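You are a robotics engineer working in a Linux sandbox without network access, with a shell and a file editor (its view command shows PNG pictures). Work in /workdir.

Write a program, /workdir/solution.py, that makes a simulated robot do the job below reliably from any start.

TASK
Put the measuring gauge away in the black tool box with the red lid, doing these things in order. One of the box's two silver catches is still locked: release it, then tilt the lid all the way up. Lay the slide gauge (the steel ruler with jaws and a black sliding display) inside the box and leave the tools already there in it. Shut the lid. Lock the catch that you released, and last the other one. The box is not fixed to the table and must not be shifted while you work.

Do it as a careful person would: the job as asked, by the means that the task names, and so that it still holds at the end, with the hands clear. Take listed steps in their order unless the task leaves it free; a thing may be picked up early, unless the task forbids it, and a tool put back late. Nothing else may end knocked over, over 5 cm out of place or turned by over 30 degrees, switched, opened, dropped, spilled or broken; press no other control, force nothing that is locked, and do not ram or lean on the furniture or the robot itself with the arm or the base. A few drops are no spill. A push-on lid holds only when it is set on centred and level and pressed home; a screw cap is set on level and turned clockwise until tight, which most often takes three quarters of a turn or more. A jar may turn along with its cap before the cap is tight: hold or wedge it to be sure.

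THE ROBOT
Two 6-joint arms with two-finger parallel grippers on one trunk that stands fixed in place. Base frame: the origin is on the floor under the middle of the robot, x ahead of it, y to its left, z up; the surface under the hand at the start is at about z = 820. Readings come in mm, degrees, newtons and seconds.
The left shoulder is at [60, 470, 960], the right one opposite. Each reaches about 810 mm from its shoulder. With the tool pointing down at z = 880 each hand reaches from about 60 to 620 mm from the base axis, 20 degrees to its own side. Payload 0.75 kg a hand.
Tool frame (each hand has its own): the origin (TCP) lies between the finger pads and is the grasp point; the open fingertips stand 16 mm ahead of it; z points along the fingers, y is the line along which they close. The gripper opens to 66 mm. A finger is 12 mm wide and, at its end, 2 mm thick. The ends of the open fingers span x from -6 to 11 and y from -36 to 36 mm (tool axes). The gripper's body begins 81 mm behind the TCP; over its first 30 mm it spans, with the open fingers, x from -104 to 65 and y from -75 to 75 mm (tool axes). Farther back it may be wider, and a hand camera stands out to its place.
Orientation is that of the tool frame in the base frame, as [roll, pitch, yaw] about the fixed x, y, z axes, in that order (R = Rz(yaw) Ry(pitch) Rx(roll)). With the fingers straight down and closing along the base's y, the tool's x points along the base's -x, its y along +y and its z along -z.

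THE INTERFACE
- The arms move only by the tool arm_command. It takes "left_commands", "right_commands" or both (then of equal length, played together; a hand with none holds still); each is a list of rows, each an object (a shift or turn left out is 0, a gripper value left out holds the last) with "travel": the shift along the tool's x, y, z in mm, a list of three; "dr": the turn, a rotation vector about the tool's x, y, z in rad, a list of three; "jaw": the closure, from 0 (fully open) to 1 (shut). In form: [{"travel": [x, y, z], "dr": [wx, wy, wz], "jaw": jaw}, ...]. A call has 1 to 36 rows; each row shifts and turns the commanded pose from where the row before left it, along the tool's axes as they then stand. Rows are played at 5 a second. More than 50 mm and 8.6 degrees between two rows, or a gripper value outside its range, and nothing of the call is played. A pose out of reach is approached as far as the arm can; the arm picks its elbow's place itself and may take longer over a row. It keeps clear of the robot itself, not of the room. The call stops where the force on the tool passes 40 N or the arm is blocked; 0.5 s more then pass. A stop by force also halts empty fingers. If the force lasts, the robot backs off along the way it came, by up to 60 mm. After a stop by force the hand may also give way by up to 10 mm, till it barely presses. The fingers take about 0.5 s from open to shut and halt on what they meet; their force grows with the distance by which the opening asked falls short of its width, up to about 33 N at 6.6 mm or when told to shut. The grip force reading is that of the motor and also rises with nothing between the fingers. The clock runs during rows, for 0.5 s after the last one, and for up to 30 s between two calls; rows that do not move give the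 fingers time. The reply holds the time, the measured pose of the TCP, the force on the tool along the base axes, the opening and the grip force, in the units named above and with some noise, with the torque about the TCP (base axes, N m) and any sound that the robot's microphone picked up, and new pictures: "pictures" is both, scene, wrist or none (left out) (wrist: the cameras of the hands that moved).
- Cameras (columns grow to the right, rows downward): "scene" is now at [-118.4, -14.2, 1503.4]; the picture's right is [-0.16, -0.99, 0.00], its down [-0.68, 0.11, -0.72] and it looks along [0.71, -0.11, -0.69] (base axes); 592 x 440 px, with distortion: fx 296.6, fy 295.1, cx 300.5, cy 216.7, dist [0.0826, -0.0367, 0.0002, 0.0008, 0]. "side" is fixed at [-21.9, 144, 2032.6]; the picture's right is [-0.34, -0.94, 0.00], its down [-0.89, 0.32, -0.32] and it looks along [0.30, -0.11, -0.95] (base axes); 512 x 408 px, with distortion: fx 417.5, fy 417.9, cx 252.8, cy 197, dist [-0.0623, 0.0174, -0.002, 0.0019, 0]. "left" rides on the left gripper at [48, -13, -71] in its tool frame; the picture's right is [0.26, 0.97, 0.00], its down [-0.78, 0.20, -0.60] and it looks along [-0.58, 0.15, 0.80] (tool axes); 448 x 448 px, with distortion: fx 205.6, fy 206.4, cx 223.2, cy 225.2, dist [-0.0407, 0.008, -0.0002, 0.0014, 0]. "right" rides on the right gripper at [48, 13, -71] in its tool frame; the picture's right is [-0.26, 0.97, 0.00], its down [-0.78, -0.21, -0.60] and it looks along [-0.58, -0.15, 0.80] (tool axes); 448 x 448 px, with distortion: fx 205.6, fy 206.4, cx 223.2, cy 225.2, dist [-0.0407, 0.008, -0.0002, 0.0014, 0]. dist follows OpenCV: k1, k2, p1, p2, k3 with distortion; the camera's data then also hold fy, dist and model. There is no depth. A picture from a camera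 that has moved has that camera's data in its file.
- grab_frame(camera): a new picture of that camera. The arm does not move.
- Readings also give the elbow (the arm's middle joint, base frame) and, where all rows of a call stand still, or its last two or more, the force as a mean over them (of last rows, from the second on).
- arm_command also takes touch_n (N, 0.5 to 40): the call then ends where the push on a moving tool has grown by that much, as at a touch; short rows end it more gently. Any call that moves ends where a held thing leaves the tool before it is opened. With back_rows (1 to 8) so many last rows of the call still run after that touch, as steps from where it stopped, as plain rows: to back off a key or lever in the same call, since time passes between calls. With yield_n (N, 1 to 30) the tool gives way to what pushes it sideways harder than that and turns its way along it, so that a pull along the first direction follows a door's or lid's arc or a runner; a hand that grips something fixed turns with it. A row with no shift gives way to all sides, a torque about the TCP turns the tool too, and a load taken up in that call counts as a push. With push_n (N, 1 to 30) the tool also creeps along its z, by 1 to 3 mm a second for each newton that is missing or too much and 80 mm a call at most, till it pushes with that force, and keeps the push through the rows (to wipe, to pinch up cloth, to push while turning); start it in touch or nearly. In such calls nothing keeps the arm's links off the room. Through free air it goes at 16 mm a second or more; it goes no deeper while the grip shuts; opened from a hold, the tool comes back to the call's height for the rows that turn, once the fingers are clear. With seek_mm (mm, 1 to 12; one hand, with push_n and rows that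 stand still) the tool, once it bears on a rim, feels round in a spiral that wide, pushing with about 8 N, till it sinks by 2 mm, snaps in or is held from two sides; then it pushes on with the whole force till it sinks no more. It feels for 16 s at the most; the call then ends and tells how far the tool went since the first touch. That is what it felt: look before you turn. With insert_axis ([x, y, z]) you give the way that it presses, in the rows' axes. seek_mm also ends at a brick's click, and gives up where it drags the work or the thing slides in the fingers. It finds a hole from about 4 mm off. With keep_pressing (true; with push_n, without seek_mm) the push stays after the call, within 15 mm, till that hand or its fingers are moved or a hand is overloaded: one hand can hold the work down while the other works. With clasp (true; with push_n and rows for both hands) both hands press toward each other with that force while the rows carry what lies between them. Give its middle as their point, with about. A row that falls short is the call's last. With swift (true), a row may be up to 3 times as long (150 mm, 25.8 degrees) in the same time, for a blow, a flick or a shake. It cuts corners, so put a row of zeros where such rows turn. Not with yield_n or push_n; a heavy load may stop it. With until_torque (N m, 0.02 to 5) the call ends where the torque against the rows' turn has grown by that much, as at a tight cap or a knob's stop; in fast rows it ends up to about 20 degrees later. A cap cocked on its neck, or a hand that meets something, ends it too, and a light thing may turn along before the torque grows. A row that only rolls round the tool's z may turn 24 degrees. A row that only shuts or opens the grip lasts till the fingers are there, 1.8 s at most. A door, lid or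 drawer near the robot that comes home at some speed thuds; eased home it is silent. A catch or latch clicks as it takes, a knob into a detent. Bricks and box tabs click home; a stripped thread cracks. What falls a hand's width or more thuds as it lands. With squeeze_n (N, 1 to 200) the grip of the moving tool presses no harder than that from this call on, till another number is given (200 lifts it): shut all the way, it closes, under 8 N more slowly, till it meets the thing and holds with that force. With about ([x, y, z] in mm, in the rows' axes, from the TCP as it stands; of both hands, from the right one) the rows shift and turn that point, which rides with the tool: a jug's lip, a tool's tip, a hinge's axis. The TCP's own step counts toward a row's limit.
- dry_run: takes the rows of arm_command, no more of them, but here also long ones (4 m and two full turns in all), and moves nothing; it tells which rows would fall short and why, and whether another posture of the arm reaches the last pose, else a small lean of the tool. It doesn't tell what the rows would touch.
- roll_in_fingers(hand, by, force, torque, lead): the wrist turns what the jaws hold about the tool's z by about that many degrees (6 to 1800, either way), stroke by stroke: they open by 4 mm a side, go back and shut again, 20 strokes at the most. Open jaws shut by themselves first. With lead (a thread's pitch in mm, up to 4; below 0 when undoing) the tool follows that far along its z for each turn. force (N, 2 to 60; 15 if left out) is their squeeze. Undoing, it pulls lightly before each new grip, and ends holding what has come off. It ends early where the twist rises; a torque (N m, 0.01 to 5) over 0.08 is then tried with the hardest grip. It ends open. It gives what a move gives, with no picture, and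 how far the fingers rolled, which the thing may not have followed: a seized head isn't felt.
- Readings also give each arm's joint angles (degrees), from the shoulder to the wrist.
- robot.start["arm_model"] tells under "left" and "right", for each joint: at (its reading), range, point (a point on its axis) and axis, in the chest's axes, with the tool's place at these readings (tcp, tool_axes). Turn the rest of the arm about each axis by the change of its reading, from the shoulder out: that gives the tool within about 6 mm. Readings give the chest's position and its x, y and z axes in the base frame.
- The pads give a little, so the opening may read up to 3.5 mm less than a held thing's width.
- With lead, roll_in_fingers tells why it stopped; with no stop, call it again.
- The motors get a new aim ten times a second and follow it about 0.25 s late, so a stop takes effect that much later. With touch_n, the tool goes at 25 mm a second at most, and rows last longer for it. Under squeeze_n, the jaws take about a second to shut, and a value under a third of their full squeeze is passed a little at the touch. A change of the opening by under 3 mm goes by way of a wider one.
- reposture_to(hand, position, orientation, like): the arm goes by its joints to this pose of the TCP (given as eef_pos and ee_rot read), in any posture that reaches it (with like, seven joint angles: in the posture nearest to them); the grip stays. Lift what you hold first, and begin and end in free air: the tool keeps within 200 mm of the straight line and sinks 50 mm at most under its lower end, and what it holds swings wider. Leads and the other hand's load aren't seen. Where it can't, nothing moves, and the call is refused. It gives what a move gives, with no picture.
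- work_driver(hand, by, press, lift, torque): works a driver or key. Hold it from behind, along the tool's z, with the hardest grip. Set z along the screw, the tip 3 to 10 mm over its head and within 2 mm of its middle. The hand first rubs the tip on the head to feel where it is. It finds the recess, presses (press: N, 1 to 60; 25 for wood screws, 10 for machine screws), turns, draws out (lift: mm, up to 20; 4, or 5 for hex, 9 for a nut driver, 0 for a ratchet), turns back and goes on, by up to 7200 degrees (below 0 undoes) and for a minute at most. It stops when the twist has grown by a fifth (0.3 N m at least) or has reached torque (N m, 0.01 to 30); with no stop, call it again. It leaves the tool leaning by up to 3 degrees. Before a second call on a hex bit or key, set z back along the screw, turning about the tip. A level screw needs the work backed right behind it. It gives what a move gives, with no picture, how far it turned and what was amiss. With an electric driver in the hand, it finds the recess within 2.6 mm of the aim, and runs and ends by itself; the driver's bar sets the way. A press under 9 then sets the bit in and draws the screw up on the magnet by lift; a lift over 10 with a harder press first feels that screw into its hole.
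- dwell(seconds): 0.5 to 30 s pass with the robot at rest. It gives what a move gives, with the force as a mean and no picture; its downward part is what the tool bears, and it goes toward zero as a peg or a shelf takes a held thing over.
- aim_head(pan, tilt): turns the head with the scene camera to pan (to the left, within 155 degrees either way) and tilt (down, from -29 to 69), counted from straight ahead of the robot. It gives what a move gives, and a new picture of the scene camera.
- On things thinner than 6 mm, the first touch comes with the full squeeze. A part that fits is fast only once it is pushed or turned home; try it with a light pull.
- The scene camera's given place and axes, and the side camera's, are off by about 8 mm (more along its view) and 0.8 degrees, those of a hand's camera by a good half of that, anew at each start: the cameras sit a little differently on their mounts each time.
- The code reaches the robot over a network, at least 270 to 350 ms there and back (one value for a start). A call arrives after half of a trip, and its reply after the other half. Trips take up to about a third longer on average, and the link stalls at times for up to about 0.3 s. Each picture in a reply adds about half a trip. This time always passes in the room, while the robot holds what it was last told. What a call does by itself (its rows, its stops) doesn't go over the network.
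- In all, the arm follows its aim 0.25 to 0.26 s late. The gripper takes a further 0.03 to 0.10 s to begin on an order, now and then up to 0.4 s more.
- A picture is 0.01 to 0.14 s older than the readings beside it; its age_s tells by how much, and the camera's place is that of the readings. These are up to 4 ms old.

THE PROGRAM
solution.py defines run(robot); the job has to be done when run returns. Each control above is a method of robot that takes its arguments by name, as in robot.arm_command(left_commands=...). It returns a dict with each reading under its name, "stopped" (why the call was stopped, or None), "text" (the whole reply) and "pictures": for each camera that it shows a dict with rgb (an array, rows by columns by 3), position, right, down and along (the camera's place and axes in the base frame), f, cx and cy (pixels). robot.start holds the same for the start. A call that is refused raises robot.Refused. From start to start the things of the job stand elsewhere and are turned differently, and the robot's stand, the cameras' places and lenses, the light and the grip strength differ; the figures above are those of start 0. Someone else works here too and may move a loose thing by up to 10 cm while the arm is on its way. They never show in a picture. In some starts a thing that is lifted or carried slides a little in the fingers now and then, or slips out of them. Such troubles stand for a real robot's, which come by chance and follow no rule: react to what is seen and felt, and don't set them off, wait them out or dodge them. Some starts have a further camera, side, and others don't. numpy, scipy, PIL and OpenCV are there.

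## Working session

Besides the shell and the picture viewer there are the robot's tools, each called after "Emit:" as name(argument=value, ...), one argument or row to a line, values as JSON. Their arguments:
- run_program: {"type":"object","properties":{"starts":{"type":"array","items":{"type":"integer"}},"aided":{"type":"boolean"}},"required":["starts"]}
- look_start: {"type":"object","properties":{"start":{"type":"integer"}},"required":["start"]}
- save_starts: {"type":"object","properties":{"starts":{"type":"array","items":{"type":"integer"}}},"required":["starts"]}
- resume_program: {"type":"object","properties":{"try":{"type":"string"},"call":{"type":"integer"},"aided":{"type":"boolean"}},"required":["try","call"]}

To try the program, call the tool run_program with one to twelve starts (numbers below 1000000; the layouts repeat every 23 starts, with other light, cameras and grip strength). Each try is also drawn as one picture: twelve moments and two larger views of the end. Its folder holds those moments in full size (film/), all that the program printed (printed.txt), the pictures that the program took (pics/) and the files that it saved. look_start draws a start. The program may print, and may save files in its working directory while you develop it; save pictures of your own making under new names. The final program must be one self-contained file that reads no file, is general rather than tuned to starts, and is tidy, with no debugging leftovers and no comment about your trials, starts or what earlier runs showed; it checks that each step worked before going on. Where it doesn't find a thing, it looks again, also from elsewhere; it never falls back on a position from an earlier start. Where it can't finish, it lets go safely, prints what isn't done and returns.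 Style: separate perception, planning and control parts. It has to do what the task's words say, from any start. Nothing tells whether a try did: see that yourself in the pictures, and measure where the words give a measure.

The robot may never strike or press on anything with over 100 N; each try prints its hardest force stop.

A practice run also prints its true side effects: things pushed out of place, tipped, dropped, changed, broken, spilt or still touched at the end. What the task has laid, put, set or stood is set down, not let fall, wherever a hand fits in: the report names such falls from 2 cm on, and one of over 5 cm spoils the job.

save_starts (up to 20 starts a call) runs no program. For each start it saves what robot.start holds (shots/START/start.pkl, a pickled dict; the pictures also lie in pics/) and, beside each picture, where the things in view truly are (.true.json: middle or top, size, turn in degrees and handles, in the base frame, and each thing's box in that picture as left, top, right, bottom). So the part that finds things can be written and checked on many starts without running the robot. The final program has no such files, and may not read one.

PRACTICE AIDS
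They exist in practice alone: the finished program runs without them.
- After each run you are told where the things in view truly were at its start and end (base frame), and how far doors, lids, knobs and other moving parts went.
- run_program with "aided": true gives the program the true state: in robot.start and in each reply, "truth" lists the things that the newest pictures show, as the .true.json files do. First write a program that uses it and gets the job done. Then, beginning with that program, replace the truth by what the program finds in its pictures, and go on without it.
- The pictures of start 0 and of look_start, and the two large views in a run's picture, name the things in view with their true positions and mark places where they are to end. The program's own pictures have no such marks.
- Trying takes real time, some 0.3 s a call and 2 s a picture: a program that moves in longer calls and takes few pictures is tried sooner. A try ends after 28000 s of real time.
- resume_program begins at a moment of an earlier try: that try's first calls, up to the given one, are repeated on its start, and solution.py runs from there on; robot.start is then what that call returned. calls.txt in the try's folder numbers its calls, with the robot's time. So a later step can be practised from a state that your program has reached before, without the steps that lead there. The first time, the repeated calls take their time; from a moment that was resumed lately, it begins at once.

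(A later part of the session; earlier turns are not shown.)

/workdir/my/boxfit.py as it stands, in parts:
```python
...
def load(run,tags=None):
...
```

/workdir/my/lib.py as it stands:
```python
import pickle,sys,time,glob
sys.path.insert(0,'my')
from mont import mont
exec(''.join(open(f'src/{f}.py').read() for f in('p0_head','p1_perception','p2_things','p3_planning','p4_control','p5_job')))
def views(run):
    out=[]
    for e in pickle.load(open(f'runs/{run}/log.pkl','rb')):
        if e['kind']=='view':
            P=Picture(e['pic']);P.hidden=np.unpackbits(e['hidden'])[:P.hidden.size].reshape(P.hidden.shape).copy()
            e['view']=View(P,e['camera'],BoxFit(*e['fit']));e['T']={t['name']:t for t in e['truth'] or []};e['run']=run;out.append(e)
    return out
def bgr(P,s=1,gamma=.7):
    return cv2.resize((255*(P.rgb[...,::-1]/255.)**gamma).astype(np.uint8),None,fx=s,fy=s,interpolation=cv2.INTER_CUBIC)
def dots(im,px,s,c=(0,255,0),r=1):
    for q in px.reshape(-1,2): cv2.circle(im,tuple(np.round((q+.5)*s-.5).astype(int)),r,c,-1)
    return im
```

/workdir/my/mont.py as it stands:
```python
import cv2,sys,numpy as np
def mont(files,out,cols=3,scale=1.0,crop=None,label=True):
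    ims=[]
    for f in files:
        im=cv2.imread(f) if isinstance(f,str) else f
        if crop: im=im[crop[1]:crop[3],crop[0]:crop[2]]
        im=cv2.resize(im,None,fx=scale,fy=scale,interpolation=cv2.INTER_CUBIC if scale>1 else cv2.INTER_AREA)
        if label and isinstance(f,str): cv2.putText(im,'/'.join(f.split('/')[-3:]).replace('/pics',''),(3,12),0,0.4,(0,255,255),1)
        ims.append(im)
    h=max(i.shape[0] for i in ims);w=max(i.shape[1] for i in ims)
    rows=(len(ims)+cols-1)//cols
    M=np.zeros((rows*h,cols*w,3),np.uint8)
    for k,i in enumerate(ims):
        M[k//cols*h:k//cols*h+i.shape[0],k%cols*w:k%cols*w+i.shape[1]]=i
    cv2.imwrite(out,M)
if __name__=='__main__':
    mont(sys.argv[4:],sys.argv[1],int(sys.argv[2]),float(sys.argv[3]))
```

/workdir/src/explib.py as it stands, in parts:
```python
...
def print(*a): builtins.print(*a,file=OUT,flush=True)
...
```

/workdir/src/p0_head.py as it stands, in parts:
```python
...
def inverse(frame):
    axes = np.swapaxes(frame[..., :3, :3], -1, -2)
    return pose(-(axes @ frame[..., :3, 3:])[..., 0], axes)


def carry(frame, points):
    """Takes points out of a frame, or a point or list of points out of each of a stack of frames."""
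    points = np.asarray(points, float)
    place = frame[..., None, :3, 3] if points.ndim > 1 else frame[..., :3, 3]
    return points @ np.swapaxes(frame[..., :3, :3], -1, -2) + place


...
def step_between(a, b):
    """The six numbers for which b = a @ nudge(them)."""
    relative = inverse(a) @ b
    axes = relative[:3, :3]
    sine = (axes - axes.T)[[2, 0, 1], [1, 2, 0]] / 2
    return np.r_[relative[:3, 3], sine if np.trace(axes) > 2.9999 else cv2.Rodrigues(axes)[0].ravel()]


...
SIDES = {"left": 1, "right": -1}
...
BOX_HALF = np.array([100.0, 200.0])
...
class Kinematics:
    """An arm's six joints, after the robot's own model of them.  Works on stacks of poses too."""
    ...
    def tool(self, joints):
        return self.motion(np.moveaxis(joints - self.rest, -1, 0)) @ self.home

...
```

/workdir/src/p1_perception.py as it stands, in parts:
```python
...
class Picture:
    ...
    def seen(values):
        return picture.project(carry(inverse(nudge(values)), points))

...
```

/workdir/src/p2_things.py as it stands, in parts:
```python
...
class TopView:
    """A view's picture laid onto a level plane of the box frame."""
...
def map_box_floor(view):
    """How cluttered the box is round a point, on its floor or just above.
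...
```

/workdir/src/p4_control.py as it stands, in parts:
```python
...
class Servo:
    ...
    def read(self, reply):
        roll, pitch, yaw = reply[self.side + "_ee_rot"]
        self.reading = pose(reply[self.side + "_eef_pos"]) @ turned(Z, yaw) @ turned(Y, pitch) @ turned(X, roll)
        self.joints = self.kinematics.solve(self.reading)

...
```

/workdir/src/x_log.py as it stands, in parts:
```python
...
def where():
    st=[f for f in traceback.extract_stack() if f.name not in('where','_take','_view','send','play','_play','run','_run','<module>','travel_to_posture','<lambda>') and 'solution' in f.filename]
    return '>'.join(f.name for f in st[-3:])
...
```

```bash
cd /workdir && cat > my/log.sh <<'E'
#!/bin/sh
# my/log.sh run from to : compact log between call numbers
awk -v a=$2 -v b=$3 '/^[0-9]+ /{n=$1} n>=a&&n<=b' /workdir/runs/$1/out.txt | grep -v '??' | sed 's/l70.0 r70.0 t105.0 [-0-9,]* [-0-9,]*//; s/stow_gauge>//; s/ box \[.*//' | cut -c1-${4:-135}
E
chmod +x my/log.sh; grep -B1 -A1 thud runs/012_start*/out.txt | cut -c9-150; my/log.sh 012_start25 111 114; my/log.sh 012_start22 95 98 | head -8; python3 my/mont.py my/a.png 3 0.9 $(for s in 8 9 10 24 25 7; do python3 - <<E
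exec(open('my/lib.py').read())
e=[e for e in views('012_start$s') if 'overlook' in e['where']][0];v=e['view']
f=map_box_floor(v);tv=TopView(v,4,half_size=BOX_HALF+30,cell=1)
cv2.imwrite('my/f$s.png',np.hstack([(255*(tv.colour[...,::-1]/255)**.7*tv.seen[...,None]).astype(np.uint8),cv2.cvtColor((f(tv.points)*255).astype(np.uint8),cv2.COLOR_GRAY2BGR)]));print('my/f$s.png')
E
done)
```

```text
_start12/out.txt-108 shut_lid>swing>move r [-103,2,172] e [-0.2,0.4,0.4] F [3,4,6] l70.0 r70.0 t4.5 358,24 358,-196 G492,-24,830 y77.0 t0
_start12/out.txt:   !! 109 thud None
_start12/out.txt-109 shut_lid>swing>move r [-105,2,149] e [-0.8,0.6,3.7] F [2,4,7] l70.0 r70.0 t-0.0 358,24 358,-196 G492,-24,830 y77.0 t0

_start13/out.txt-109 shut_lid>swing>move r [-103,1,172] e [0.3,-0.5,-0.1] F [2,6,2] l70.0 r70.0 t4.4 288,130 288,-90 G412,87,830 y86.0 t0
_start13/out.txt:   !! 110 thud None
_start13/out.txt-110 shut_lid>swing>move r [-104,3,148] e [-0.5,1.6,3.4] F [1,4,5] l70.0 r70.0 t-0.0 288,130 288,-90 G412,87,830 y86.0 t0

_start25/out.txt-167 shut_lid>swing>move l [-103,-2,171] e [0.3,-0.4,-0.3] F [3,-3,5] l70.0 r70.0 t4.1 408,140 408,-80 G526,55,830 y90.0 t0
_start25/out.txt:   !! 168 thud None
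_start25/out.txt-168 shut_lid>swing>move l [-104,-2,149] e [-0.1,-0.7,4.3] F [2,-4,6] l70.0 r70.0 t-0.0 408,140 408,-80 G526,55,830 y90.0 t0
111 grip (1.0,) 31.1 33.5 [-17.1,-399.9,5.5]  G473,-425,826 y-90.0 t0
    hold tip [-56.0,0.0,3.9] point [30.0,0.0]
112 pick>move r [-18,-399,20] e [-1.6,0.9,-3.4] F [-1,0,-11]  G472,-424,840 y-90.0 t0
114 grip (0.0,) 65.9 0.1 [-16.1,-370.0,77.8]  G492,-377,826 y-94.0 t0
95 pick>move r [-220,-49,15] e [-0.7,-0.8,-4.3] F [1,2,-11]  G260,-2,840 y90.0 t0
96 pick>move r [-218,-23,74] e [0.0,-0.6,-0.2] F [-10,-31,-4]  G261,24,898 y90.0 t0
97 lay>check_grasp>look VIEW r fit 0.91 43 lid 105.0 jump [-0.1,0.2,0.1]
    find_gauge [-218.1,-29.3,86.0] 89.96 tilt [-0.8,0.8]
    hold tip [-57.0,0.2,0.3] point [-24.6,-0.4]
    plan_laying [-1.8,4.5,4.0] -98.0
   !! 98 None stopped in row 10 (right hand): the force on the tool passed its limit at 40 N (the readings are from after the stop); th
   !! 99 None stopped in row 15 (right hand): the force on the tool passed its limit at 40 N (the readings are from after the stop); th
```

View /workdir/my/a.png

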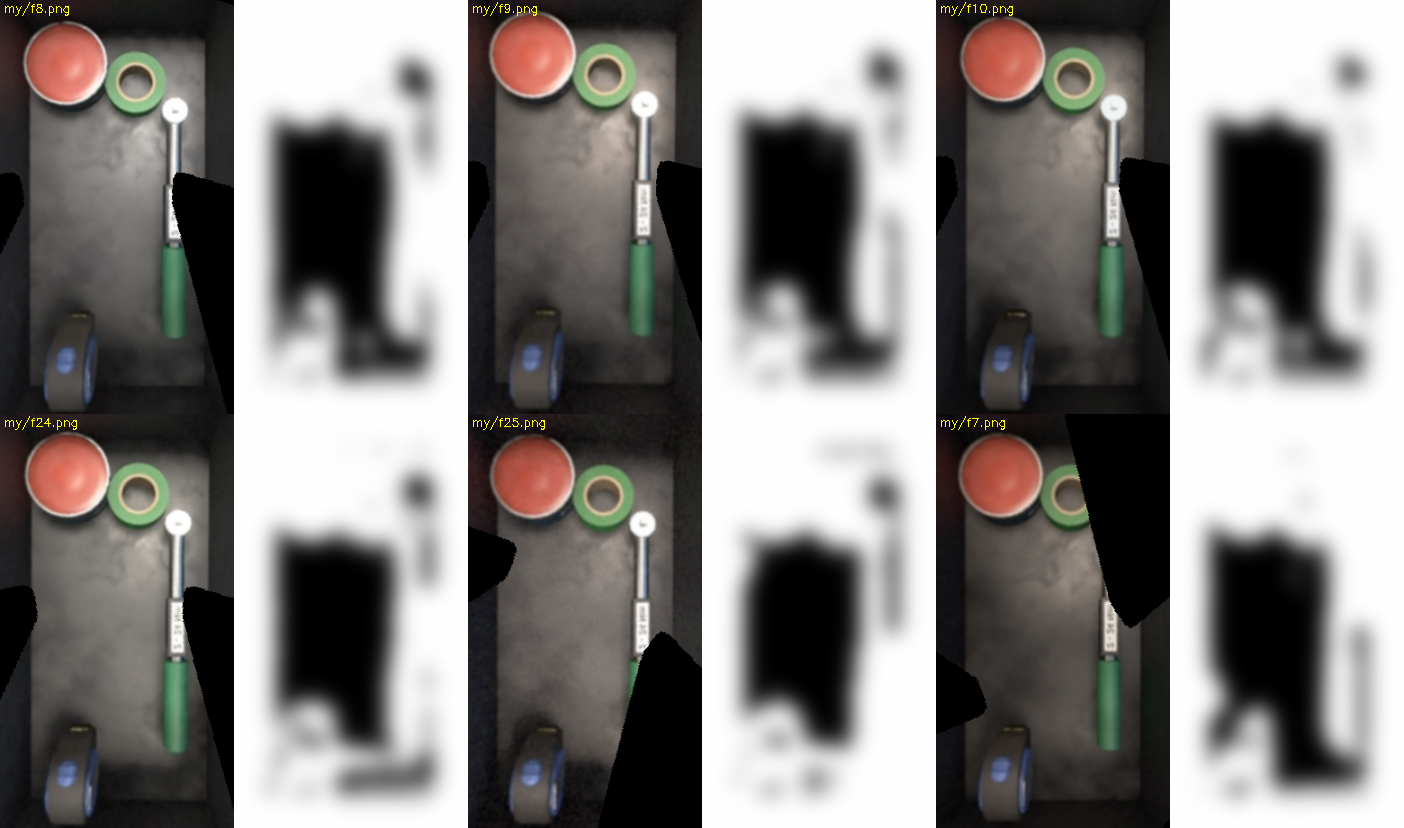

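```bash
cd /workdir && cat > my/fr.py <<'E'
exec(open('my/lib.py').read())
import re
st=pickle.load(open('shots/0/start.pkl','rb'));K={s:Kinematics(st,s) for s in SIDES}
def jac(k,q):
    T=k.tool(q);J=[]
    for e in np.eye(6):
        s=step_between(T,k.tool(q+1e-5*e))/1e-5;J.append(np.r_[T[:3,:3]@s[:3]/1000,T[:3,:3]@s[3:]])
    return np.array(J).T
if __name__=='__main__':
  print(np.degrees(K['right'].low).round(),np.degrees(K['right'].high).round(),np.linalg.norm(K['right'].elbow-K['right'].shoulder),np.linalg.norm(K['right'].wrist-K['right'].elbow),carry(inverse(K['right'].home),K['right'].wrist))
  ALL=[]
  for run in sorted(glob.glob('runs/012*')):
    F={int(m[1]):eval(m[2]) for m in re.finditer(r'^(\d+) .* F (\[.*?\])',open(run+'/out.txt').read(),re.M)}
    L=[e for e in pickle.load(open(run+'/log.pkl','rb')) if e['kind']=='move']
    o=[]
    for side in SIDES:
        A=[];b=[]
        for e in L:
            if e['side']==side: A.append(np.linalg.inv(jac(K[side],e['q']).T)[:3]*np.where(e['falling'],1,-1));b.append(F[e['n']]);ALL.append((np.linalg.norm(b[-1]),np.degrees(e['q'][2]),np.degrees(e['q'][4]),e['where'],run))
        A=np.vstack(A);b=np.concatenate(b);t=np.linalg.lstsq(A,b,rcond=None)[0];o+=[t.round(2),(A@t-b).std().round(1)]
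    print(run[9:],*o)
  a=np.array([x[:3] for x in ALL])
  for lo in range(20,100,5):
    m=(a[:,1]>=lo)&(a[:,1]<lo+5)
    if m.any():print(lo,m.sum(),a[m,0].max().round(),np.percentile(a[m,0],75).round(),ALL[np.argmax(a[:,0]*m)][2:])
E
OMP_NUM_THREADS=1 python3 my/fr.py
```

```text
[-175. -104.    2. -175. -105. -175.] [175.  70. 178. 175. 126. 175.] 305.88097358286274 300.00554994866343 [-6.19072714e-02 -2.10580003e-02 -1.99703695e+02]
start10 [0.08 2.3  1.46 0.15 0.66 0.07] 1.5 [0.29 1.81 2.16 0.12 0.59 0.03] 1.4
start12 [0.12 2.76 1.58 0.21 0.6  0.07] 2.1 [0.27 2.11 1.85 0.1  0.34 0.16] 2.9
start13 [0.2  2.25 1.81 0.09 0.54 0.02] 1.7 [0.23 1.99 2.06 0.15 0.35 0.12] 2.0
start15 [ 0.11  1.88  2.23  0.09  0.69 -0.  ] 1.6 [ 0.19  2.18  1.31 -0.14  0.86  0.26] 2.7
start17 [0.17 2.04 2.06 0.31 0.56 0.13] 1.3 [0.09 2.63 1.55 0.43 0.55 0.13] 1.5
start22 [-0.02  2.3   1.49  0.21  0.87  0.14] 1.7 [ 0.29  2.39  1.74 -0.25  0.27  0.28] 3.0
start24 [ 0.09  2.19  2.07  0.15  0.52 -0.05] 1.5 [0.12 2.23 1.75 0.4  0.29 0.3 ] 2.9
start25 [0.14 2.51 1.9  0.09 0.73 0.11] 1.9 [0.08 2.63 1.6  0.13 0.63 0.09] 2.7
start6 [ 0.12  2.37  2.13  0.09  0.54 -0.11] 1.7 [0.18 2.26 1.77 0.15 0.06 0.14] 2.5
start7 [ 0.15  2.67  1.86  0.19  0.5  -0.08] 1.6 [ 0.21  2.68  1.56 -0.07  0.13  0.13] 2.7
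start8 [-0.04  2.47  1.82  0.15  0.68  0.15] 1.6 [-0.02  2.12  2.14  0.62  0.42  0.14] 1.6
start9 [0.12 2.25 1.98 0.34 0.35 0.03] 1.6 [-0.13  2.15  2.19  0.31  0.7   0.24] 1.5
30 1 24.0 24.0 (np.float64(83.53564623549512), 'inspect_catch>travel', 'runs/012_start15')
35 5 34.0 34.0 (np.float64(63.58617915408107), 'stow_gauge>lay>move', 'runs/012_start15')
40 10 33.0 21.0 (np.float64(63.52701776520935), 'stow_gauge>lay>move', 'runs/012_start7')
45 22 33.0 28.0 (np.float64(108.98663392622778), 'stow_gauge>pick>move', 'runs/012_start22')
50 19 32.0 26.0 (np.float64(82.5660658526095), 'open_lid>leave>move', 'runs/012_start10')
55 22 30.0 24.0 (np.float64(74.82208330518887), 'stow_gauge>pick>move', 'runs/012_start24')
60 21 30.0 24.0 (np.float64(95.254107802834), 'stow_gauge>pick>move', 'runs/012_start22')
65 41 28.0 23.0 (np.float64(50.72199832742952), 'shut_lid>swing>move', 'runs/012_start25')
70 40 27.0 22.0 (np.float64(67.17574571915623), 'shut_lid>swing>move', 'runs/012_start7')
75 32 26.0 21.0 (np.float64(82.72926263254519), 'shut_lid>swing>move', 'runs/012_start6')
80 37 24.0 20.0 (np.float64(79.12591433420917), 'open_lid>leave>move', 'runs/012_start9')
85 38 21.0 17.0 (np.float64(69.92434868054762), 'release_catch>travel', 'runs/012_start25')
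90 95 21.0 16.0 (np.float64(63.31638221201661), 'shut_lid>swing>move', 'runs/012_start12')
95 38 21.0 18.0 (np.float64(64.59686600572691), 'swing>settle>move', 'runs/012_start13')
```

```bash
cd /workdir && ls && ls src my runs && wc -l src/*.py && cat mk.sh && cat src/p0_head.py
```

```text
__pycache__
mk.sh
my
old
pics
runs
shots
solution.py
src
start0
my:
a.png
b.png
boxfit.py
c.png
cat.py
ed.py
f10.png
f24.png
f25.png
f7.png
f8.png
f9.png
fing.py
fit0.py
fr.py
g1.py
g2.py
g3.py
g4.py
gnew.py
kin.pkl
kin.py
kin2.py
kin3.py
kin4.py
lag.py
lay.py
lib.py
log.sh
m1.png
m2.png
m3.png
mont.py
o1.txt
t2.py
t3.py
t4.py
t_cat.py
t_g.py
t_per.py
t_plan.py
trk.py
viz.py
zoom.py

runs:
003_start0
004_start1
004_start3
004_start4
005_start0
006_start0
007_start0
008_start2
009_start2
010_start2
011_start0
011_start2
011_start5
012_start10
012_start12
012_start13
012_start15
012_start17
012_start22
012_start24
012_start25
012_start6
012_start7
012_start8
012_start9

src:
e1.py
e2.py
e3.py
e4.py
e5.py
e6.py
e7.py
e8.py
explib.py
p0_head.py
p1_perception.py
p2_things.py
p3_planning.py
p4_control.py
p5_job.py
x_log.py
x_rig.py
   27 src/e1.py
   18 src/e2.py
   22 src/e3.py
   17 src/e4.py
   40 src/e5.py
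    4 src/e6.py
    4 src/e7.py
    4 src/e8.py
   64 src/explib.py
  277 src/p0_head.py
  357 src/p1_perception.py
  152 src/p2_things.py
  321 src/p3_planning.py
  218 src/p4_control.py
  258 src/p5_job.py
   65 src/x_log.py
   68 src/x_rig.py
 1916 total
#!/bin/sh
cd /workdir; cat src/p0_head.py src/p1_perception.py src/p2_things.py src/p3_planning.py src/p4_control.py src/p5_job.py "$@" > solution.py; python3 -m py_compile solution.py
"""Puts the slide gauge away in the tool box: catch, lid, gauge, lid, both catches.

Lengths are in mm and angles in degrees, except in rotation vectors and joint vectors (radians).
Poses are 4 x 4 matrices.  The box frame has its origin on the table under the middle of the box,
x from the catches to the hinge, y to the left and z up.
"""
import functools
import itertools
from collections import namedtuple

import cv2
import numpy as np
from scipy.spatial.distance import cdist


class Trouble(Exception):
    """A step of the job cannot be finished."""


# ======================================================================================
# Geometry
# ======================================================================================

X, Y, Z = np.eye(3)


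def unit(v):
    v = np.asarray(v, float)
    return v / (np.linalg.norm(v, axis=-1, keepdims=True) + 1e-12)


def pose(place=(0, 0, 0), axes=np.eye(3)):
    result = np.zeros(np.shape(place)[:-1] + (4, 4))
    result[..., :3, :3], result[..., :3, 3], result[..., 3, 3] = axes, place, 1
    return result


def turned(axis, degrees, about=np.zeros(3)):
    """The motion that turns about a line; a stack of them for an array of angles."""
    x, y, z = axis
    across = np.array([[0, -z, y], [z, 0, -x], [-y, x, 0]])
    angle = np.radians(degrees)[..., None, None]
    axes = np.eye(3) + np.sin(angle) * across + (1 - np.cos(angle)) * (across @ across)
    return pose(about - axes @ about, axes)


def inverse(frame):
    axes = np.swapaxes(frame[..., :3, :3], -1, -2)
    return pose(-(axes @ frame[..., :3, 3:])[..., 0], axes)


def carry(frame, points):
    """Takes points out of a frame, or a point or list of points out of each of a stack of frames."""
    points = np.asarray(points, float)
    place = frame[..., None, :3, 3] if points.ndim > 1 else frame[..., :3, 3]
    return points @ np.swapaxes(frame[..., :3, :3], -1, -2) + place


def swing(axis, start, end):
    """The turn about an axis, in radians, that takes one direction toward another."""
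    return np.arctan2(np.cross(start, end) @ axis, np.sum(start * end, -1) - (start @ axis) * (end @ axis))


def nudge(step):
    """The pose for a shift and a rotation vector, given as six numbers."""
    return pose(step[:3], cv2.Rodrigues(np.asarray(step[3:], float))[0])


def step_between(a, b):
    """The six numbers for which b = a @ nudge(them)."""
    relative = inverse(a) @ b
    axes = relative[:3, :3]
    sine = (axes - axes.T)[[2, 0, 1], [1, 2, 0]] / 2
    return np.r_[relative[:3, 3], sine if np.trace(axes) > 2.9999 else cv2.Rodrigues(axes)[0].ravel()]


def apart(a, b):
    """How far two poses differ, in mm; a turn counts as at the end of a 100 mm lever."""
    step = step_between(a, b)
    return np.linalg.norm(step[:3]) + 100 * np.linalg.norm(step[3:])


def squared_up(axes):
    left, _, right = np.linalg.svd(axes)
    return left @ right


def heading(yaw, dip=0.0):
    """The direction that is turned by yaw from x and dips below the level."""
    yaw, dip = np.radians([yaw, dip])
    return np.array([np.cos(yaw) * np.cos(dip), np.sin(yaw) * np.cos(dip), -np.sin(dip)])


def yaw_of(direction):
    return float(np.degrees(np.arctan2(direction[1], direction[0])))


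def tool_axes(pointing, closing):
    """Axes of a tool whose fingers point one way and close, as nearly as they can, along another."""
    z = unit(pointing)
    x = unit(np.cross(closing, z))
    return np.column_stack([x, np.cross(z, x), z])


def rectangle(x_from, x_to, half_width, z):
    corners = [(x_from, -half_width, z), (x_to, -half_width, z), (x_to, half_width, z), (x_from, half_width, z)]
    return list(itertools.pairwise(corners + corners[:1]))


def points_on(edges, spacing):
    """Points along level edges, with the direction of the edge and the one to its right."""
    lines = [np.linspace(a, b, int(np.linalg.norm(np.subtract(b, a)) / spacing) + 2)[1:-1] for a, b in edges]
    along = unit(np.vstack([np.gradient(line, axis=0) for line in lines]))
    return np.vstack(lines), along, np.cross(along, Z)


# ======================================================================================
# Shapes of the things
# ======================================================================================

SIDES = {"left": 1, "right": -1}
TABLE_Z = 820.0

OUTSIDE, BLACK, RED, LABEL, UNSURE = range(5)
Block = namedtuple("Block", "frame low high paint")

BOX_HALF = np.array([100.0, 200.0])
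BOX_CORNER_RADIUS = 9.0
FLOOR_Z = 4.0
RIM_Z = 121.0
LID_TOP_Z = 165.7
HINGE = np.array([102.0, 0.0, 120.0])
LID_OPEN = 105.0
TAB_FRONT_X = -117.7
TAB_UNDER_Z = 123.4
CATCH_Y = 110.0
CATCH_OPEN = 70.0
# Plate, thumb lip and hook of a catch, in its own frame.
CATCH_PARTS = [((-14, -18, -3), (-10, 18, 44)), ((-27, -18, 40), (-10, 18, 44)), ((-10, -18, 33), (-1, 18, 39))]

# The gauge's frame lies under the middle of its beam, with x toward the tail and the jaws toward -y.
DIGITS = np.array([-64.0, 0.0, 12.0])
SLIDER_WIDTH = 32.0
GRASP_X = -56.0
# Its edges run counterclockwise round their parts.
DISPLAY_EDGES = rectangle(-86.5, -41.5, 8.2, 12)
SLIDER_EDGES = rectangle(-92, -26, 15.5, 10)
SCALE_EDGES = rectangle(-24, 98, 5, 4.3)[::2]
BEAM_EDGES = rectangle(-24, 102, 7.9, 4.3)[::2]
JAW_EDGES = [((-110, -10, 4), (-102, -48, 4)), ((-90, -48, 4), (-82, -16, 4))]

# The spray bottle: the height of its green part's middle, and its body and head (half width, from, to).
BOTTLE_GREEN_Z = 97.0
BOTTLE_PARTS = [(34, 0, 160), (55, 160, 228)]

FINGERTIP = np.array([2.8, 0.0, 16.0])
FULL_OPENING = 66.0
# A shut finger on the +y side of the tool: its hull, and its outline as the hand's camera sees it
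# (from, to, number of samples).
FINGER_HULL = np.array([[8, 0, 17], [-2, 0, 15], [8, 2, 17], [20, 25, -37], [27, 7, -48], [27, 27, -48],
                        [-29, 7, -58], [-29, 27, -58], [-21, 25, -37], [15, 7, -62], [15, 27, -60],
                        [-20, 7, -80], [-20, 27, -80]], float)
FINGER_OUTLINE = [((5.2, 0.2, 16.9), (0.6, 0.3, 15.9), 3),
                  ((-2.7, 0.5, 11.2), (-27.1, 7.2, -56.3), 14),
                  ((9.2, 3.3, 13.6), (17.3, 20.5, -26.4), 10)]


def lid_frame(angle):
    """Takes points of the shut lid to where they are at this opening angle."""
    return turned(Y, angle, HINGE)


def catch_frame(side, angle):
    """The frame of a catch: its origin is the pivot, and its z points up when it is locked."""
    return pose([-102.0, SIDES[side] * CATCH_Y, 95.0]) @ turned(Y, -angle)


def box_blocks(lid, catches):
    """The tool box as blocks, body and lid first.  A catch's angle may be None, for unknown."""
    body, top = pose(), lid_frame(lid)
    blocks = [(body, [*-BOX_HALF, 0], [*BOX_HALF, RIM_Z], BLACK),
              (top, [*-BOX_HALF, RIM_Z], [*BOX_HALF, LID_TOP_Z], RED),
              (top, [TAB_FRONT_X, -35, TAB_UNDER_Z], [-99, 35, 129], RED),
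              (body, [-100.3, -60.4, 45], [-99.9, 60.4, 74.5], LABEL),
              (top, [-9, -70, LID_TOP_Z], [9, 70, 202], UNSURE),
              (top, [96, -190, RIM_Z - 0.2], [100.2, 190, 126], UNSURE)]
    for side, angle in catches.items():
        y = SIDES[side] * CATCH_Y
        blocks.append((top, [-110.8, y - 18, 121.3], [-99, y + 18, 127], RED))
        if angle is None:
            blocks.append((body, [-156, y - 20, 82], [-100, y + 20, 141], UNSURE))
        else:
            blocks.append((catch_frame(side, angle), [-15, -20, -5], [1, 20, 45], UNSURE))
            blocks.append((catch_frame(side, angle), [-28, -20, 38], [-10, 20, 45], UNSURE))
    return [Block(frame, np.array(low, float), np.array(high, float), paint) for frame, low, high, paint in blocks]


def both_fingers(points, opening):
    """Points of the shut +y finger, as they lie on each of the two fingers at this opening."""
    return [(points + Y * opening / 2) * [1, sign, 1] for sign in (1, -1)]


def balls_along(start, end, radius):
    """Balls (x, y, z, radius) that overlap to form a rod."""
    count = int(np.linalg.norm(np.subtract(end, start)) / max(radius, 10)) + 2
    return np.c_[np.linspace(start, end, count), np.full(count, radius)]


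def hand_balls(side):
    """A hand without its fingers, in the tool's frame: rail, motor, wrist and both cameras."""
    camera_y = -13 * SIDES[side]
    rods = [((x, -64, z), (x, 64, z), 12) for x in (-12, 10) for z in (-91, -102)]
    rods += [((-20, y, -105), (-88, y, z), 17) for y in (-8, 8) for z in (-93, -118)]
    rods += [((0, 0, -120), (0, 0, -200), 36), ((48, camera_y, -80), (48, camera_y, -110), 17)]
    return np.vstack([balls_along(*rod) for rod in rods])


def finger_balls(opening):
    ribs = np.vstack([balls_along(FINGERTIP - 3 * Z + Y, end, 4) for end in ((-25, 23, -50), (23, 23, -45))]
                     + [balls_along((x, 23, -45), (x, 23, -80), 4) for x in (-25, 0, 23)])
    return np.vstack([np.c_[centres, ribs[:, 3]] for centres in both_fingers(ribs[:, :3], opening)])


def gauge_balls():
    return np.vstack([balls_along((-102, 0, 6), (102, 0, 6), 9), balls_along((-96, 0, 6), (-96, -42, 6), 9)])


class Kinematics:
    """An arm's six joints, after the robot's own model of them.  Works on stacks of poses too."""

    ELBOW, WRIST = 2, 4

    def __init__(self, start, side):
        model = start["arm_model"][side]
        chest = pose(start["chest position"], np.transpose(start["chest axes"]))
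        used = [i for i, axis in enumerate(model["axis"]) if np.any(axis)]
        self.rest = np.radians(model["at"])[used]
        self.low, self.high = np.radians(model["range"])[used].T
        self.points = carry(chest, model["point"])[used]
        self.axes = unit(model["axis"] @ chest[:3, :3].T)[used]
        self.home = chest @ pose(model["tcp"], squared_up(np.transpose(model["tool_axes"])))
        self.shoulder, self.elbow, self.wrist = self.points[[1, self.ELBOW, self.WRIST]]

    def motion(self, turns, first=0):
        """The motion that a run of joints gives, each turned so far from its rest."""
        result = np.eye(4)
        for axis, point, turn in zip(self.axes[first:], self.points[first:], turns):
            result = result @ turned(axis, np.degrees(turn), point)
        return result

    def tool(self, joints):
        return self.motion(np.moveaxis(joints - self.rest, -1, 0)) @ self.home

    def bones(self, joints):
        """Where the elbow and the wrist are."""
        return carry(self.motion(np.moveaxis(joints - self.rest, -1, 0)[:3]), [self.elbow, self.wrist])

    def solve(self, goal):
        """The joints for a pose of the tool, with the elbow up and the wrist bent forward; NaN out of reach."""
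        waist, lift, bend, roll, pitch, spin = self.axes
        upper, fore = self.elbow - self.shoulder, self.wrist - self.elbow
        whole = goal @ inverse(self.home)
        reach = carry(whole, self.wrist) - self.shoulder
        cosine = (np.sum(reach ** 2, -1) - upper @ upper - fore @ fore) / np.sqrt(4 * (upper @ upper) * (fore @ fore))
        first = swing(waist, upper + fore, reach)
        third = np.arccos(np.where(np.abs(cosine) < 1, cosine, np.nan)) - swing(bend, upper, fore)
        second = swing(lift, carry(self.motion([third], 2), self.wrist) - self.shoulder,
                       carry(inverse(self.motion([first])) @ whole, self.wrist) - self.shoulder)
        left_over = inverse(self.motion([first, second, third])) @ whole
        pointing = left_over[..., :3, :3] @ spin
        fifth = np.arccos(np.clip(pointing @ roll, -1, 1)) - swing(pitch, roll, spin)
        fourth = swing(roll, self.motion([fifth], 4)[..., :3, :3] @ spin, pointing)
        sixth = swing(spin, pitch, (inverse(self.motion([fourth, fifth], 3)) @ left_over)[..., :3, :3] @ pitch)
        joints = self.rest + np.stack([first, second, third, fourth, fifth, sixth], -1)
        return (joints + np.pi) % (2 * np.pi) - np.pi
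```

```bash
cd /workdir && cat src/p3_planning.py
```

```text
# ======================================================================================
# Planning: room for the arms, routes, and the choice of hands and poses
# ======================================================================================

def placed(point, spot, axes):
    """The pose of a tool with these axes whose given point lies at a spot."""
    return pose(spot, axes) @ pose(-np.asarray(point))


def backed(tool, back=0.0, rise=0.0):
    """A tool's pose, drawn back along the fingers and raised."""
    return pose(rise * Z) @ tool @ pose(-back * Z)


def hollowed(block, open_end):
    """The five walls of a block that is open at its bottom (0) or top (1)."""
    for axis, end in itertools.product(range(3), (0, 1)):
        if (axis, end) != (2, open_end):
            inward = np.eye(3)[axis] * (block.high - block.low - FLOOR_Z)
            yield block._replace(low=block.low + end * inward, high=block.high - (1 - end) * inward)


def gaps_between(centres, radii, other_centres, other_radii):
    """For each set in a stack of sets of balls, its least distance from some other balls."""
    gaps = (cdist(centres.reshape(-1, 3), other_centres) - other_radii).min(1)
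    return (gaps.reshape(centres.shape[:2]) - radii).min(1)


class Scene:
    """What is known of the room, in the box frame, and how much room it leaves the arms."""

    TABLE = Block(pose(), np.array([-2e3, -2e3, -50]), np.array([2e3, 2e3, 0]), OUTSIDE)
    # Behind the box and to its left, the table is taken to be covered with low things.
    CLUTTER = [Block(pose(), np.array([200, -200, 0]), np.array([2e3, 2e3, 90]), OUTSIDE),
               Block(pose(), np.array([0, 215, 0]), np.array([2e3, 2e3, 80]), OUTSIDE)]
    LINK_RADIUS = 42.0
    BETWEEN_ARMS = 30.0

    def __init__(self, calibration, joints):
        self.calibration = calibration
        self.joints = joints
        self.lid = 0.0
        self.catches = dict.fromkeys(SIDES)
        self.tall_things = []
        self.loads = dict.fromkeys(SIDES, np.zeros((0, 4)))
        self.hands = {side: hand_balls(side) for side in SIDES}

    def obstacles(self, lid):
        body, top, *fittings = box_blocks(np.clip(lid, 0, LID_OPEN), self.catches)
        return [*hollowed(body, 1), *hollowed(top, 0), *fittings, self.TABLE, *self.CLUTTER, *self.tall_things]

    def links(self, side, joints):
        """Centres of balls along the upper arm and along the forearm, for a stack of postures."""
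        arm = self.calibration.kinematics[side]
        elbow, wrist = np.swapaxes(arm.bones(joints), 0, 1)
        return [carry(inverse(self.calibration.box()), np.linspace(start, end, 9, axis=1))
                for start, end in ((arm.shoulder, elbow), (elbow, wrist))]

    def balls(self, side, joints, fingers):
        """Centres and radii of the forearm and hand, with or without the fingers and their load."""
        hand = np.vstack([self.hands[side]] + [finger_balls(FULL_OPENING), self.loads[side]] * fingers)
        forearm = self.links(side, joints)[1]
        return (np.hstack([forearm, carry(self.calibration.tool(side, joints), hand[:, :3])]),
                np.r_[np.full(forearm.shape[1], self.LINK_RADIUS), hand[:, 3]])

    def clearance(self, side, joints, fingers=True, lid=None):
        """The arm's distance from everything else, for a stack of postures."""
        centres, radii = self.balls(side, joints, fingers)
        other = other_side(side)
        other_centres, other_radii = self.balls(other, self.joints[other][None], True)
        gaps = [gaps_between(centres, radii, other_centres[0, ::3], other_radii[::3]) - self.BETWEEN_ARMS]
        for block in self.obstacles(self.lid if lid is None else lid):
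            local = carry(inverse(block.frame), centres)
            outside = np.maximum(block.low - local, local - block.high)
            gaps.append((np.linalg.norm(outside.clip(0), axis=-1) + outside.max(-1).clip(None, 0) - radii).min(1))
        if fingers and len(self.loads[side]):
            apart = centres[:, None, -len(self.loads[side]):] - self.links(side, joints)[0][:, :, None]
            gaps.append(np.linalg.norm(apart, axis=-1).min((1, 2)) - 2 * self.LINK_RADIUS)
        return np.min(gaps, 0)

    def strain(self, side, joints):
        """How awkward postures are; infinite where the arm cannot work in them."""
        arm = self.calibration.kinematics[side]
        spare = np.degrees(np.minimum(joints - arm.low, arm.high - joints)).min(-1)
        elbow, wrist = np.degrees(joints[..., arm.ELBOW]), np.degrees(joints[..., arm.WRIST])
        cost = ((55 - elbow).clip(0) / 15) ** 2 + ((20 - spare).clip(0) / 12) ** 2 + ((35 - wrist).clip(0) / 15) ** 2
        return np.where((spare > 4) & (elbow > 26) & (wrist > 14), cost, np.inf)

    def effort(self, side, tools, fingers=False, lid=None, least_room=6):
        """How awkward and how cramped each of a stack of tool poses is."""
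        joints = self.calibration.joints_for(side, tools)
        cost = self.strain(side, joints)
        fine = np.isfinite(cost)
        if fine.any():
            room = self.clearance(side, joints[fine], fingers, lid)
            cost[fine] += np.where(room > least_room, ((28 - room).clip(0) / 10) ** 2, np.inf)
        return cost


def other_side(side):
    return "left" if side == "right" else "right"


def plan_route(scene, side, goal):
    """Postures by which an arm gets to the goal (a posture) with room to spare."""
    start, calibration = scene.joints[side], scene.calibration
    if not np.isfinite(scene.strain(side, goal)):
        raise Trouble(f"a pose is out of the {side} arm's reach")
    ends = calibration.tool(side, np.array([start, goal]))
    stops = calibration.joints_for(side, [backed(end, back, rise) for end in ends
                                          for back in (0, 70) for rise in (0, 60, 130, 200, 270)])
    nodes = np.array([start, goal, calibration.kinematics[side].rest, *stops[np.isfinite(scene.strain(side, stops))]])
    room_at_ends = scene.clearance(side, nodes[:2])

    def length(a, b):
        return np.linalg.norm((nodes[a] - nodes[b]) * [450, 450, 350, 150, 200, 100])

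    @functools.lru_cache(None)
    def is_clear(a, b):
        joints = np.linspace(nodes[a], nodes[b], int(length(a, b) / 15) + 2)
        from_ends = cdist(calibration.tool(side, joints)[:, :3, 3], ends[:, :3, 3])
        return np.all(scene.clearance(side, joints) > (room_at_ends - 6 + 0.15 * from_ends).min(1).clip(None, 35))

    routes = [(0, *via, 1) for count in range(3) for via in itertools.permutations(range(2, len(nodes)), count)]
    for route in sorted(routes, key=lambda route: sum(map(length, route, route[1:]))):
        if all(map(is_clear, route, route[1:])):
            return nodes[list(route[1:])]
    raise Trouble(f"the {side} arm has no clear way")


def cheapest(options, cost, what):
    options = list(options)
    costs = [cost(option) for option in options]
    if not np.isfinite(costs).any():
        raise Trouble(f"no hand has reach and room to {what}")
    return options[int(np.argmin(costs))]


class Stroke(namedtuple("Stroke", "side point frame_at spot axes_at price")):
    """A point of a hand that follows a spot of a turning part."""

    def at(self, angle, back=0.0, rise=0.0):
        return backed(placed(self.point, carry(self.frame_at(angle), self.spot), self.axes_at(angle)), back, rise)

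    def arc(self, start, end):
        return [self.at(angle) for angle in np.linspace(start, end, int(abs(end - start) / 4) + 2)[1:]]


def steady(axes):
    return lambda angle: axes


def facing_box(side, skew, dip):
    """Axes of a hand in front of the box that closes level and points inward from its own side."""
    yaw = -SIDES[side] * skew
    return tool_axes(heading(yaw, dip), heading(yaw + 90))


def catch_lookouts(scene, catch):
    """Hands and poses from which to look down on a catch, the best first."""
    for x, y, z in ((-170, 80, 250), (-150, 105, 205), (-200, 60, 290)):
        tools = [placed(FINGERTIP, (x, SIDES[catch] * y, z), facing_box(catch, skew, dip))
                 for dip in (70, 60) for skew in (0, 20, 40)]
        cost = scene.effort(catch, tools, fingers=True) + 0.3 * np.arange(len(tools))
        if np.isfinite(cost).any():
            yield catch, tools[cost.argmin()]


def plan_release(scene, catch):
    """The shut fingertips press the catch's lip from above and lead it outward."""
    strokes = (Stroke(side, FINGERTIP, functools.partial(catch_frame, catch), (-19, 0, 46),
                      steady(facing_box(side, skew, dip)), skew / 40 + (70 - dip) / 20 + 2 * (side != catch))
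               for side in SIDES for skew in (0, 15, 30) for dip in (70, 60))
    return cheapest(strokes, lambda s: s.price + scene.effort(s.side, [s.at(0, 45), s.at(0), s.at(CATCH_OPEN)]).max(),
                    f"release the {catch} catch")


def plan_lock(scene, catch):
    """The upper edge of the shut fingers lifts the catch's lip from below."""
    strokes = (Stroke(side, (-6.4, 5.3 * SIDES[side], 3), functools.partial(catch_frame, catch), (-27, 0, 41),
                      steady(facing_box(side, skew, dip)), abs(skew - 20) / 20 + abs(dip - 20) / 5 + 2 * (side != catch))
               for side in SIDES for skew in (10, 20, 30, 40) for dip in (20, 25))
    return cheapest(strokes, lambda s: s.price + scene.effort(s.side, [s.at(80, 45), s.at(80), s.at(0)]).max(),
                    f"lock the {catch} catch")


HANDOVER = 19.0
STAND_OFF = 70.0
OVERLOOK_Z = 290.0


def plan_lid(scene):
    """Two strokes of open hands: one lifts the tab a little, the other forks the lid's end wall."""

    def lifters(side):
        for skew, up in itertools.product((10, 20, 30, 40), (1, -1)):
            yield Stroke(side, FINGERTIP - up * FULL_OPENING / 2 * Y, lid_frame, (-108.5, 0, TAB_UNDER_Z),
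                         steady(tool_axes(heading(-SIDES[side] * skew, 8), up * Z)),
                         abs(skew - 20) / 20 + (up == SIDES[side]))

    def forks(side):
        def axes_at(skews, up, angle):
            yaw = -SIDES[side] * (90 - np.interp(angle, (HANDOVER, LID_OPEN), skews))
            return tool_axes(heading(yaw), up * lid_frame(angle)[:3, 2])

        for x, first, last, up in itertools.product((-55, -25), (0, 20), (0, 15, 30), (1, -1)):
            yield Stroke(side, FINGERTIP - 30 * Z, lid_frame, (x, SIDES[side] * BOX_HALF[1], (RIM_Z + LID_TOP_Z) / 2),
                         functools.partial(axes_at, (first, last), up), (first + last) / 60 + (x + 55) / 40)

    def cost(stroke, angles):
        tools = np.array([[stroke.at(angle), stroke.at(angle, STAND_OFF * (angle in (angles[0], angles[-1])))]
                          for angle in angles])
        turns = np.diff(scene.calibration.joints_for(stroke.side, tools[:, 0]), axis=0)
        if not np.all(np.abs(turns) < 1.5):
            return np.inf
        return stroke.price + max(scene.effort(stroke.side, pair, lid=angle).max() for pair, angle in zip(tools, angles))

    def team(side):
        chosen = [min(((cost(stroke, angles), stroke) for stroke in strokes), key=lambda pair: pair[0])
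                  for strokes, angles in ((lifters(side), (0, HANDOVER)),
                                          (forks(other_side(side)), np.linspace(HANDOVER, LID_OPEN, 4)))]
        return tuple(zip(*chosen))

    return cheapest(map(team, SIDES), lambda option: sum(option[0]), "move the lid")[1]


def plan_overlook(scene, spot, mounts, handier):
    """A hand, and a pose from which its camera looks down on a spot as steeply as it can."""
    options = []
    for side, yaw, dip, flip in itertools.product(SIDES, (90, 60, 30, 0), (85, 72, 60), (90, -90)):
        axes = tool_axes(heading(-SIDES[side] * yaw, dip), heading(flip - SIDES[side] * yaw))
        sight = axes @ mounts[side][:3, 2]
        if sight[2] < -0.6:
            tool = placed(mounts[side][:3, 3], (*spot, 0) + 0.6 * OVERLOOK_Z * (sight / sight[2] - Z) + OVERLOOK_Z * Z, axes)
            options.append((side, tool, 10 * (1 + sight[2]) + (90 - yaw) / 30 + 2 * (side != handier)))
    return cheapest(options, lambda o: o[2] + scene.effort(o[0], [o[1]], fingers=True)[0], "look there")[:2]


# How far a hand stays back along its fingers, and how far up, before it closes in.
HOVER = (60.0, 15.0)
OVER_THE_RIM = (110.0, 55.0)
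OVER_THE_FLOOR = (0.0, 38.0)
RELAY_PRICE = 14.0

Places = namedtuple("Places", "poses prices approach")
Carriage = namedtuple("Carriage", "side grasp places")


def gauge_grasps():
    """Tool poses in the gauge's frame that pinch its slider, and a price for each."""
    tilt, flip = np.transpose(list(itertools.product(range(-30, 31, 5), (0, 180))))
    height = 1.5 + 0.08 * np.abs(tilt)
    tools = (pose(GRASP_X * X + height[:, None] * Z) @ turned(Y, tilt) @ turned(Z, flip)
             @ placed(FINGERTIP, (0, 0, 0), tool_axes(-Z, Y)))
    camera_below = (-tools[:, 2, 0]).clip(0)
    return tools, (tilt / 20) ** 2 + 3 * camera_below


def freest(spots, yaws, clutter, count):
    """Of the gauge's poses with its slider on these spots, those in which least lies under it, with prices."""
    poses = (pose(list(spots))[:, None] @ turned(Z, yaws) @ pose(-GRASP_X * X)).reshape(-1, 4, 4)
    under = clutter(carry(poses, gauge_balls()[:, :3]))
    prices = 40 * under.mean(1) + 30 * under.max(1)
    best = np.argsort(prices)[:count]
    return poses[best], prices[best]


def places_in_box(clutter):
    """The hand fits between the box's walls only near its middle line."""
    spots = list(itertools.product((-6, -3, 0, 3, 6), range(-100, 101, 10), [FLOOR_Z]))
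    poses, prices = map(np.concatenate, zip(*(freest(spots, yaw + np.arange(-12, 13, 4), clutter, 40)
                                              for yaw in (90, -90))))
    return Places(poses, prices - prices.min(), OVER_THE_RIM)


def places_on_table(clutter):
    spots = itertools.product(range(-260, 61, 40), range(-400, 401, 50), [0])
    return Places(*freest(spots, np.arange(0, 360, 45), clutter, 150), HOVER)


def reach_efforts(scene, side, poses, grasps, approach):
    """What it costs a hand to get to the gauge, indexed by its pose and by the grasp."""
    tools = (poses[:, None] @ grasps).reshape(-1, 4, 4)
    cost = np.zeros(len(tools))
    for stage in ((0, 0), OVER_THE_FLOOR, approach):
        fine = np.isfinite(cost)
        cost[fine] = np.maximum(cost[fine], scene.effort(side, backed(tools[fine], *stage), least_room=11))
    return cost.reshape(len(poses), len(grasps))


def plan_carriage(scene, gauge, in_box, on_table):
    """Which hand takes the gauge, how, and where to: into the box, or else to the table within better reach."""
    grasps, grasp_prices = gauge_grasps()

    def efforts(poses, approach):
        return np.array([reach_efforts(scene, side, poses, grasps, approach) for side in SIDES])

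    def best(costs, places):
        costs = costs + places.prices[:, None]
        hand, _, grasp = np.unravel_index(costs.argmin(), costs.shape)
        return costs.min(), Carriage(list(SIDES)[hand], grasps[grasp], places)

    taking = efforts(gauge[None], HOVER) + grasp_prices
    laying = efforts(in_box.poses, in_box.approach)
    options = [best(taking + laying, in_box)]
    if options[0][0] > RELAY_PRICE:
        relaying = efforts(on_table.poses, on_table.approach)
        onward = (relaying + grasp_prices + (laying + in_box.prices[:, None]).min(1, keepdims=True)).min((0, 2))
        options.append(best(taking + relaying, on_table._replace(prices=on_table.prices + onward + RELAY_PRICE)))
    return cheapest(options, lambda option: option[0], "carry the gauge")[1]


def plan_laying(scene, side, grasp, choices):
    """Where the gauge goes as it is held, and the approach: the best of the first places that offer any."""
    for places in choices:
        costs = places.prices + reach_efforts(scene, side, places.poses, grasp[None], places.approach)[:, 0]
        if np.isfinite(costs).any():
            return places.poses[costs.argmin()], places.approach
    raise Trouble("there is no place to lay the gauge down as it is held")
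```

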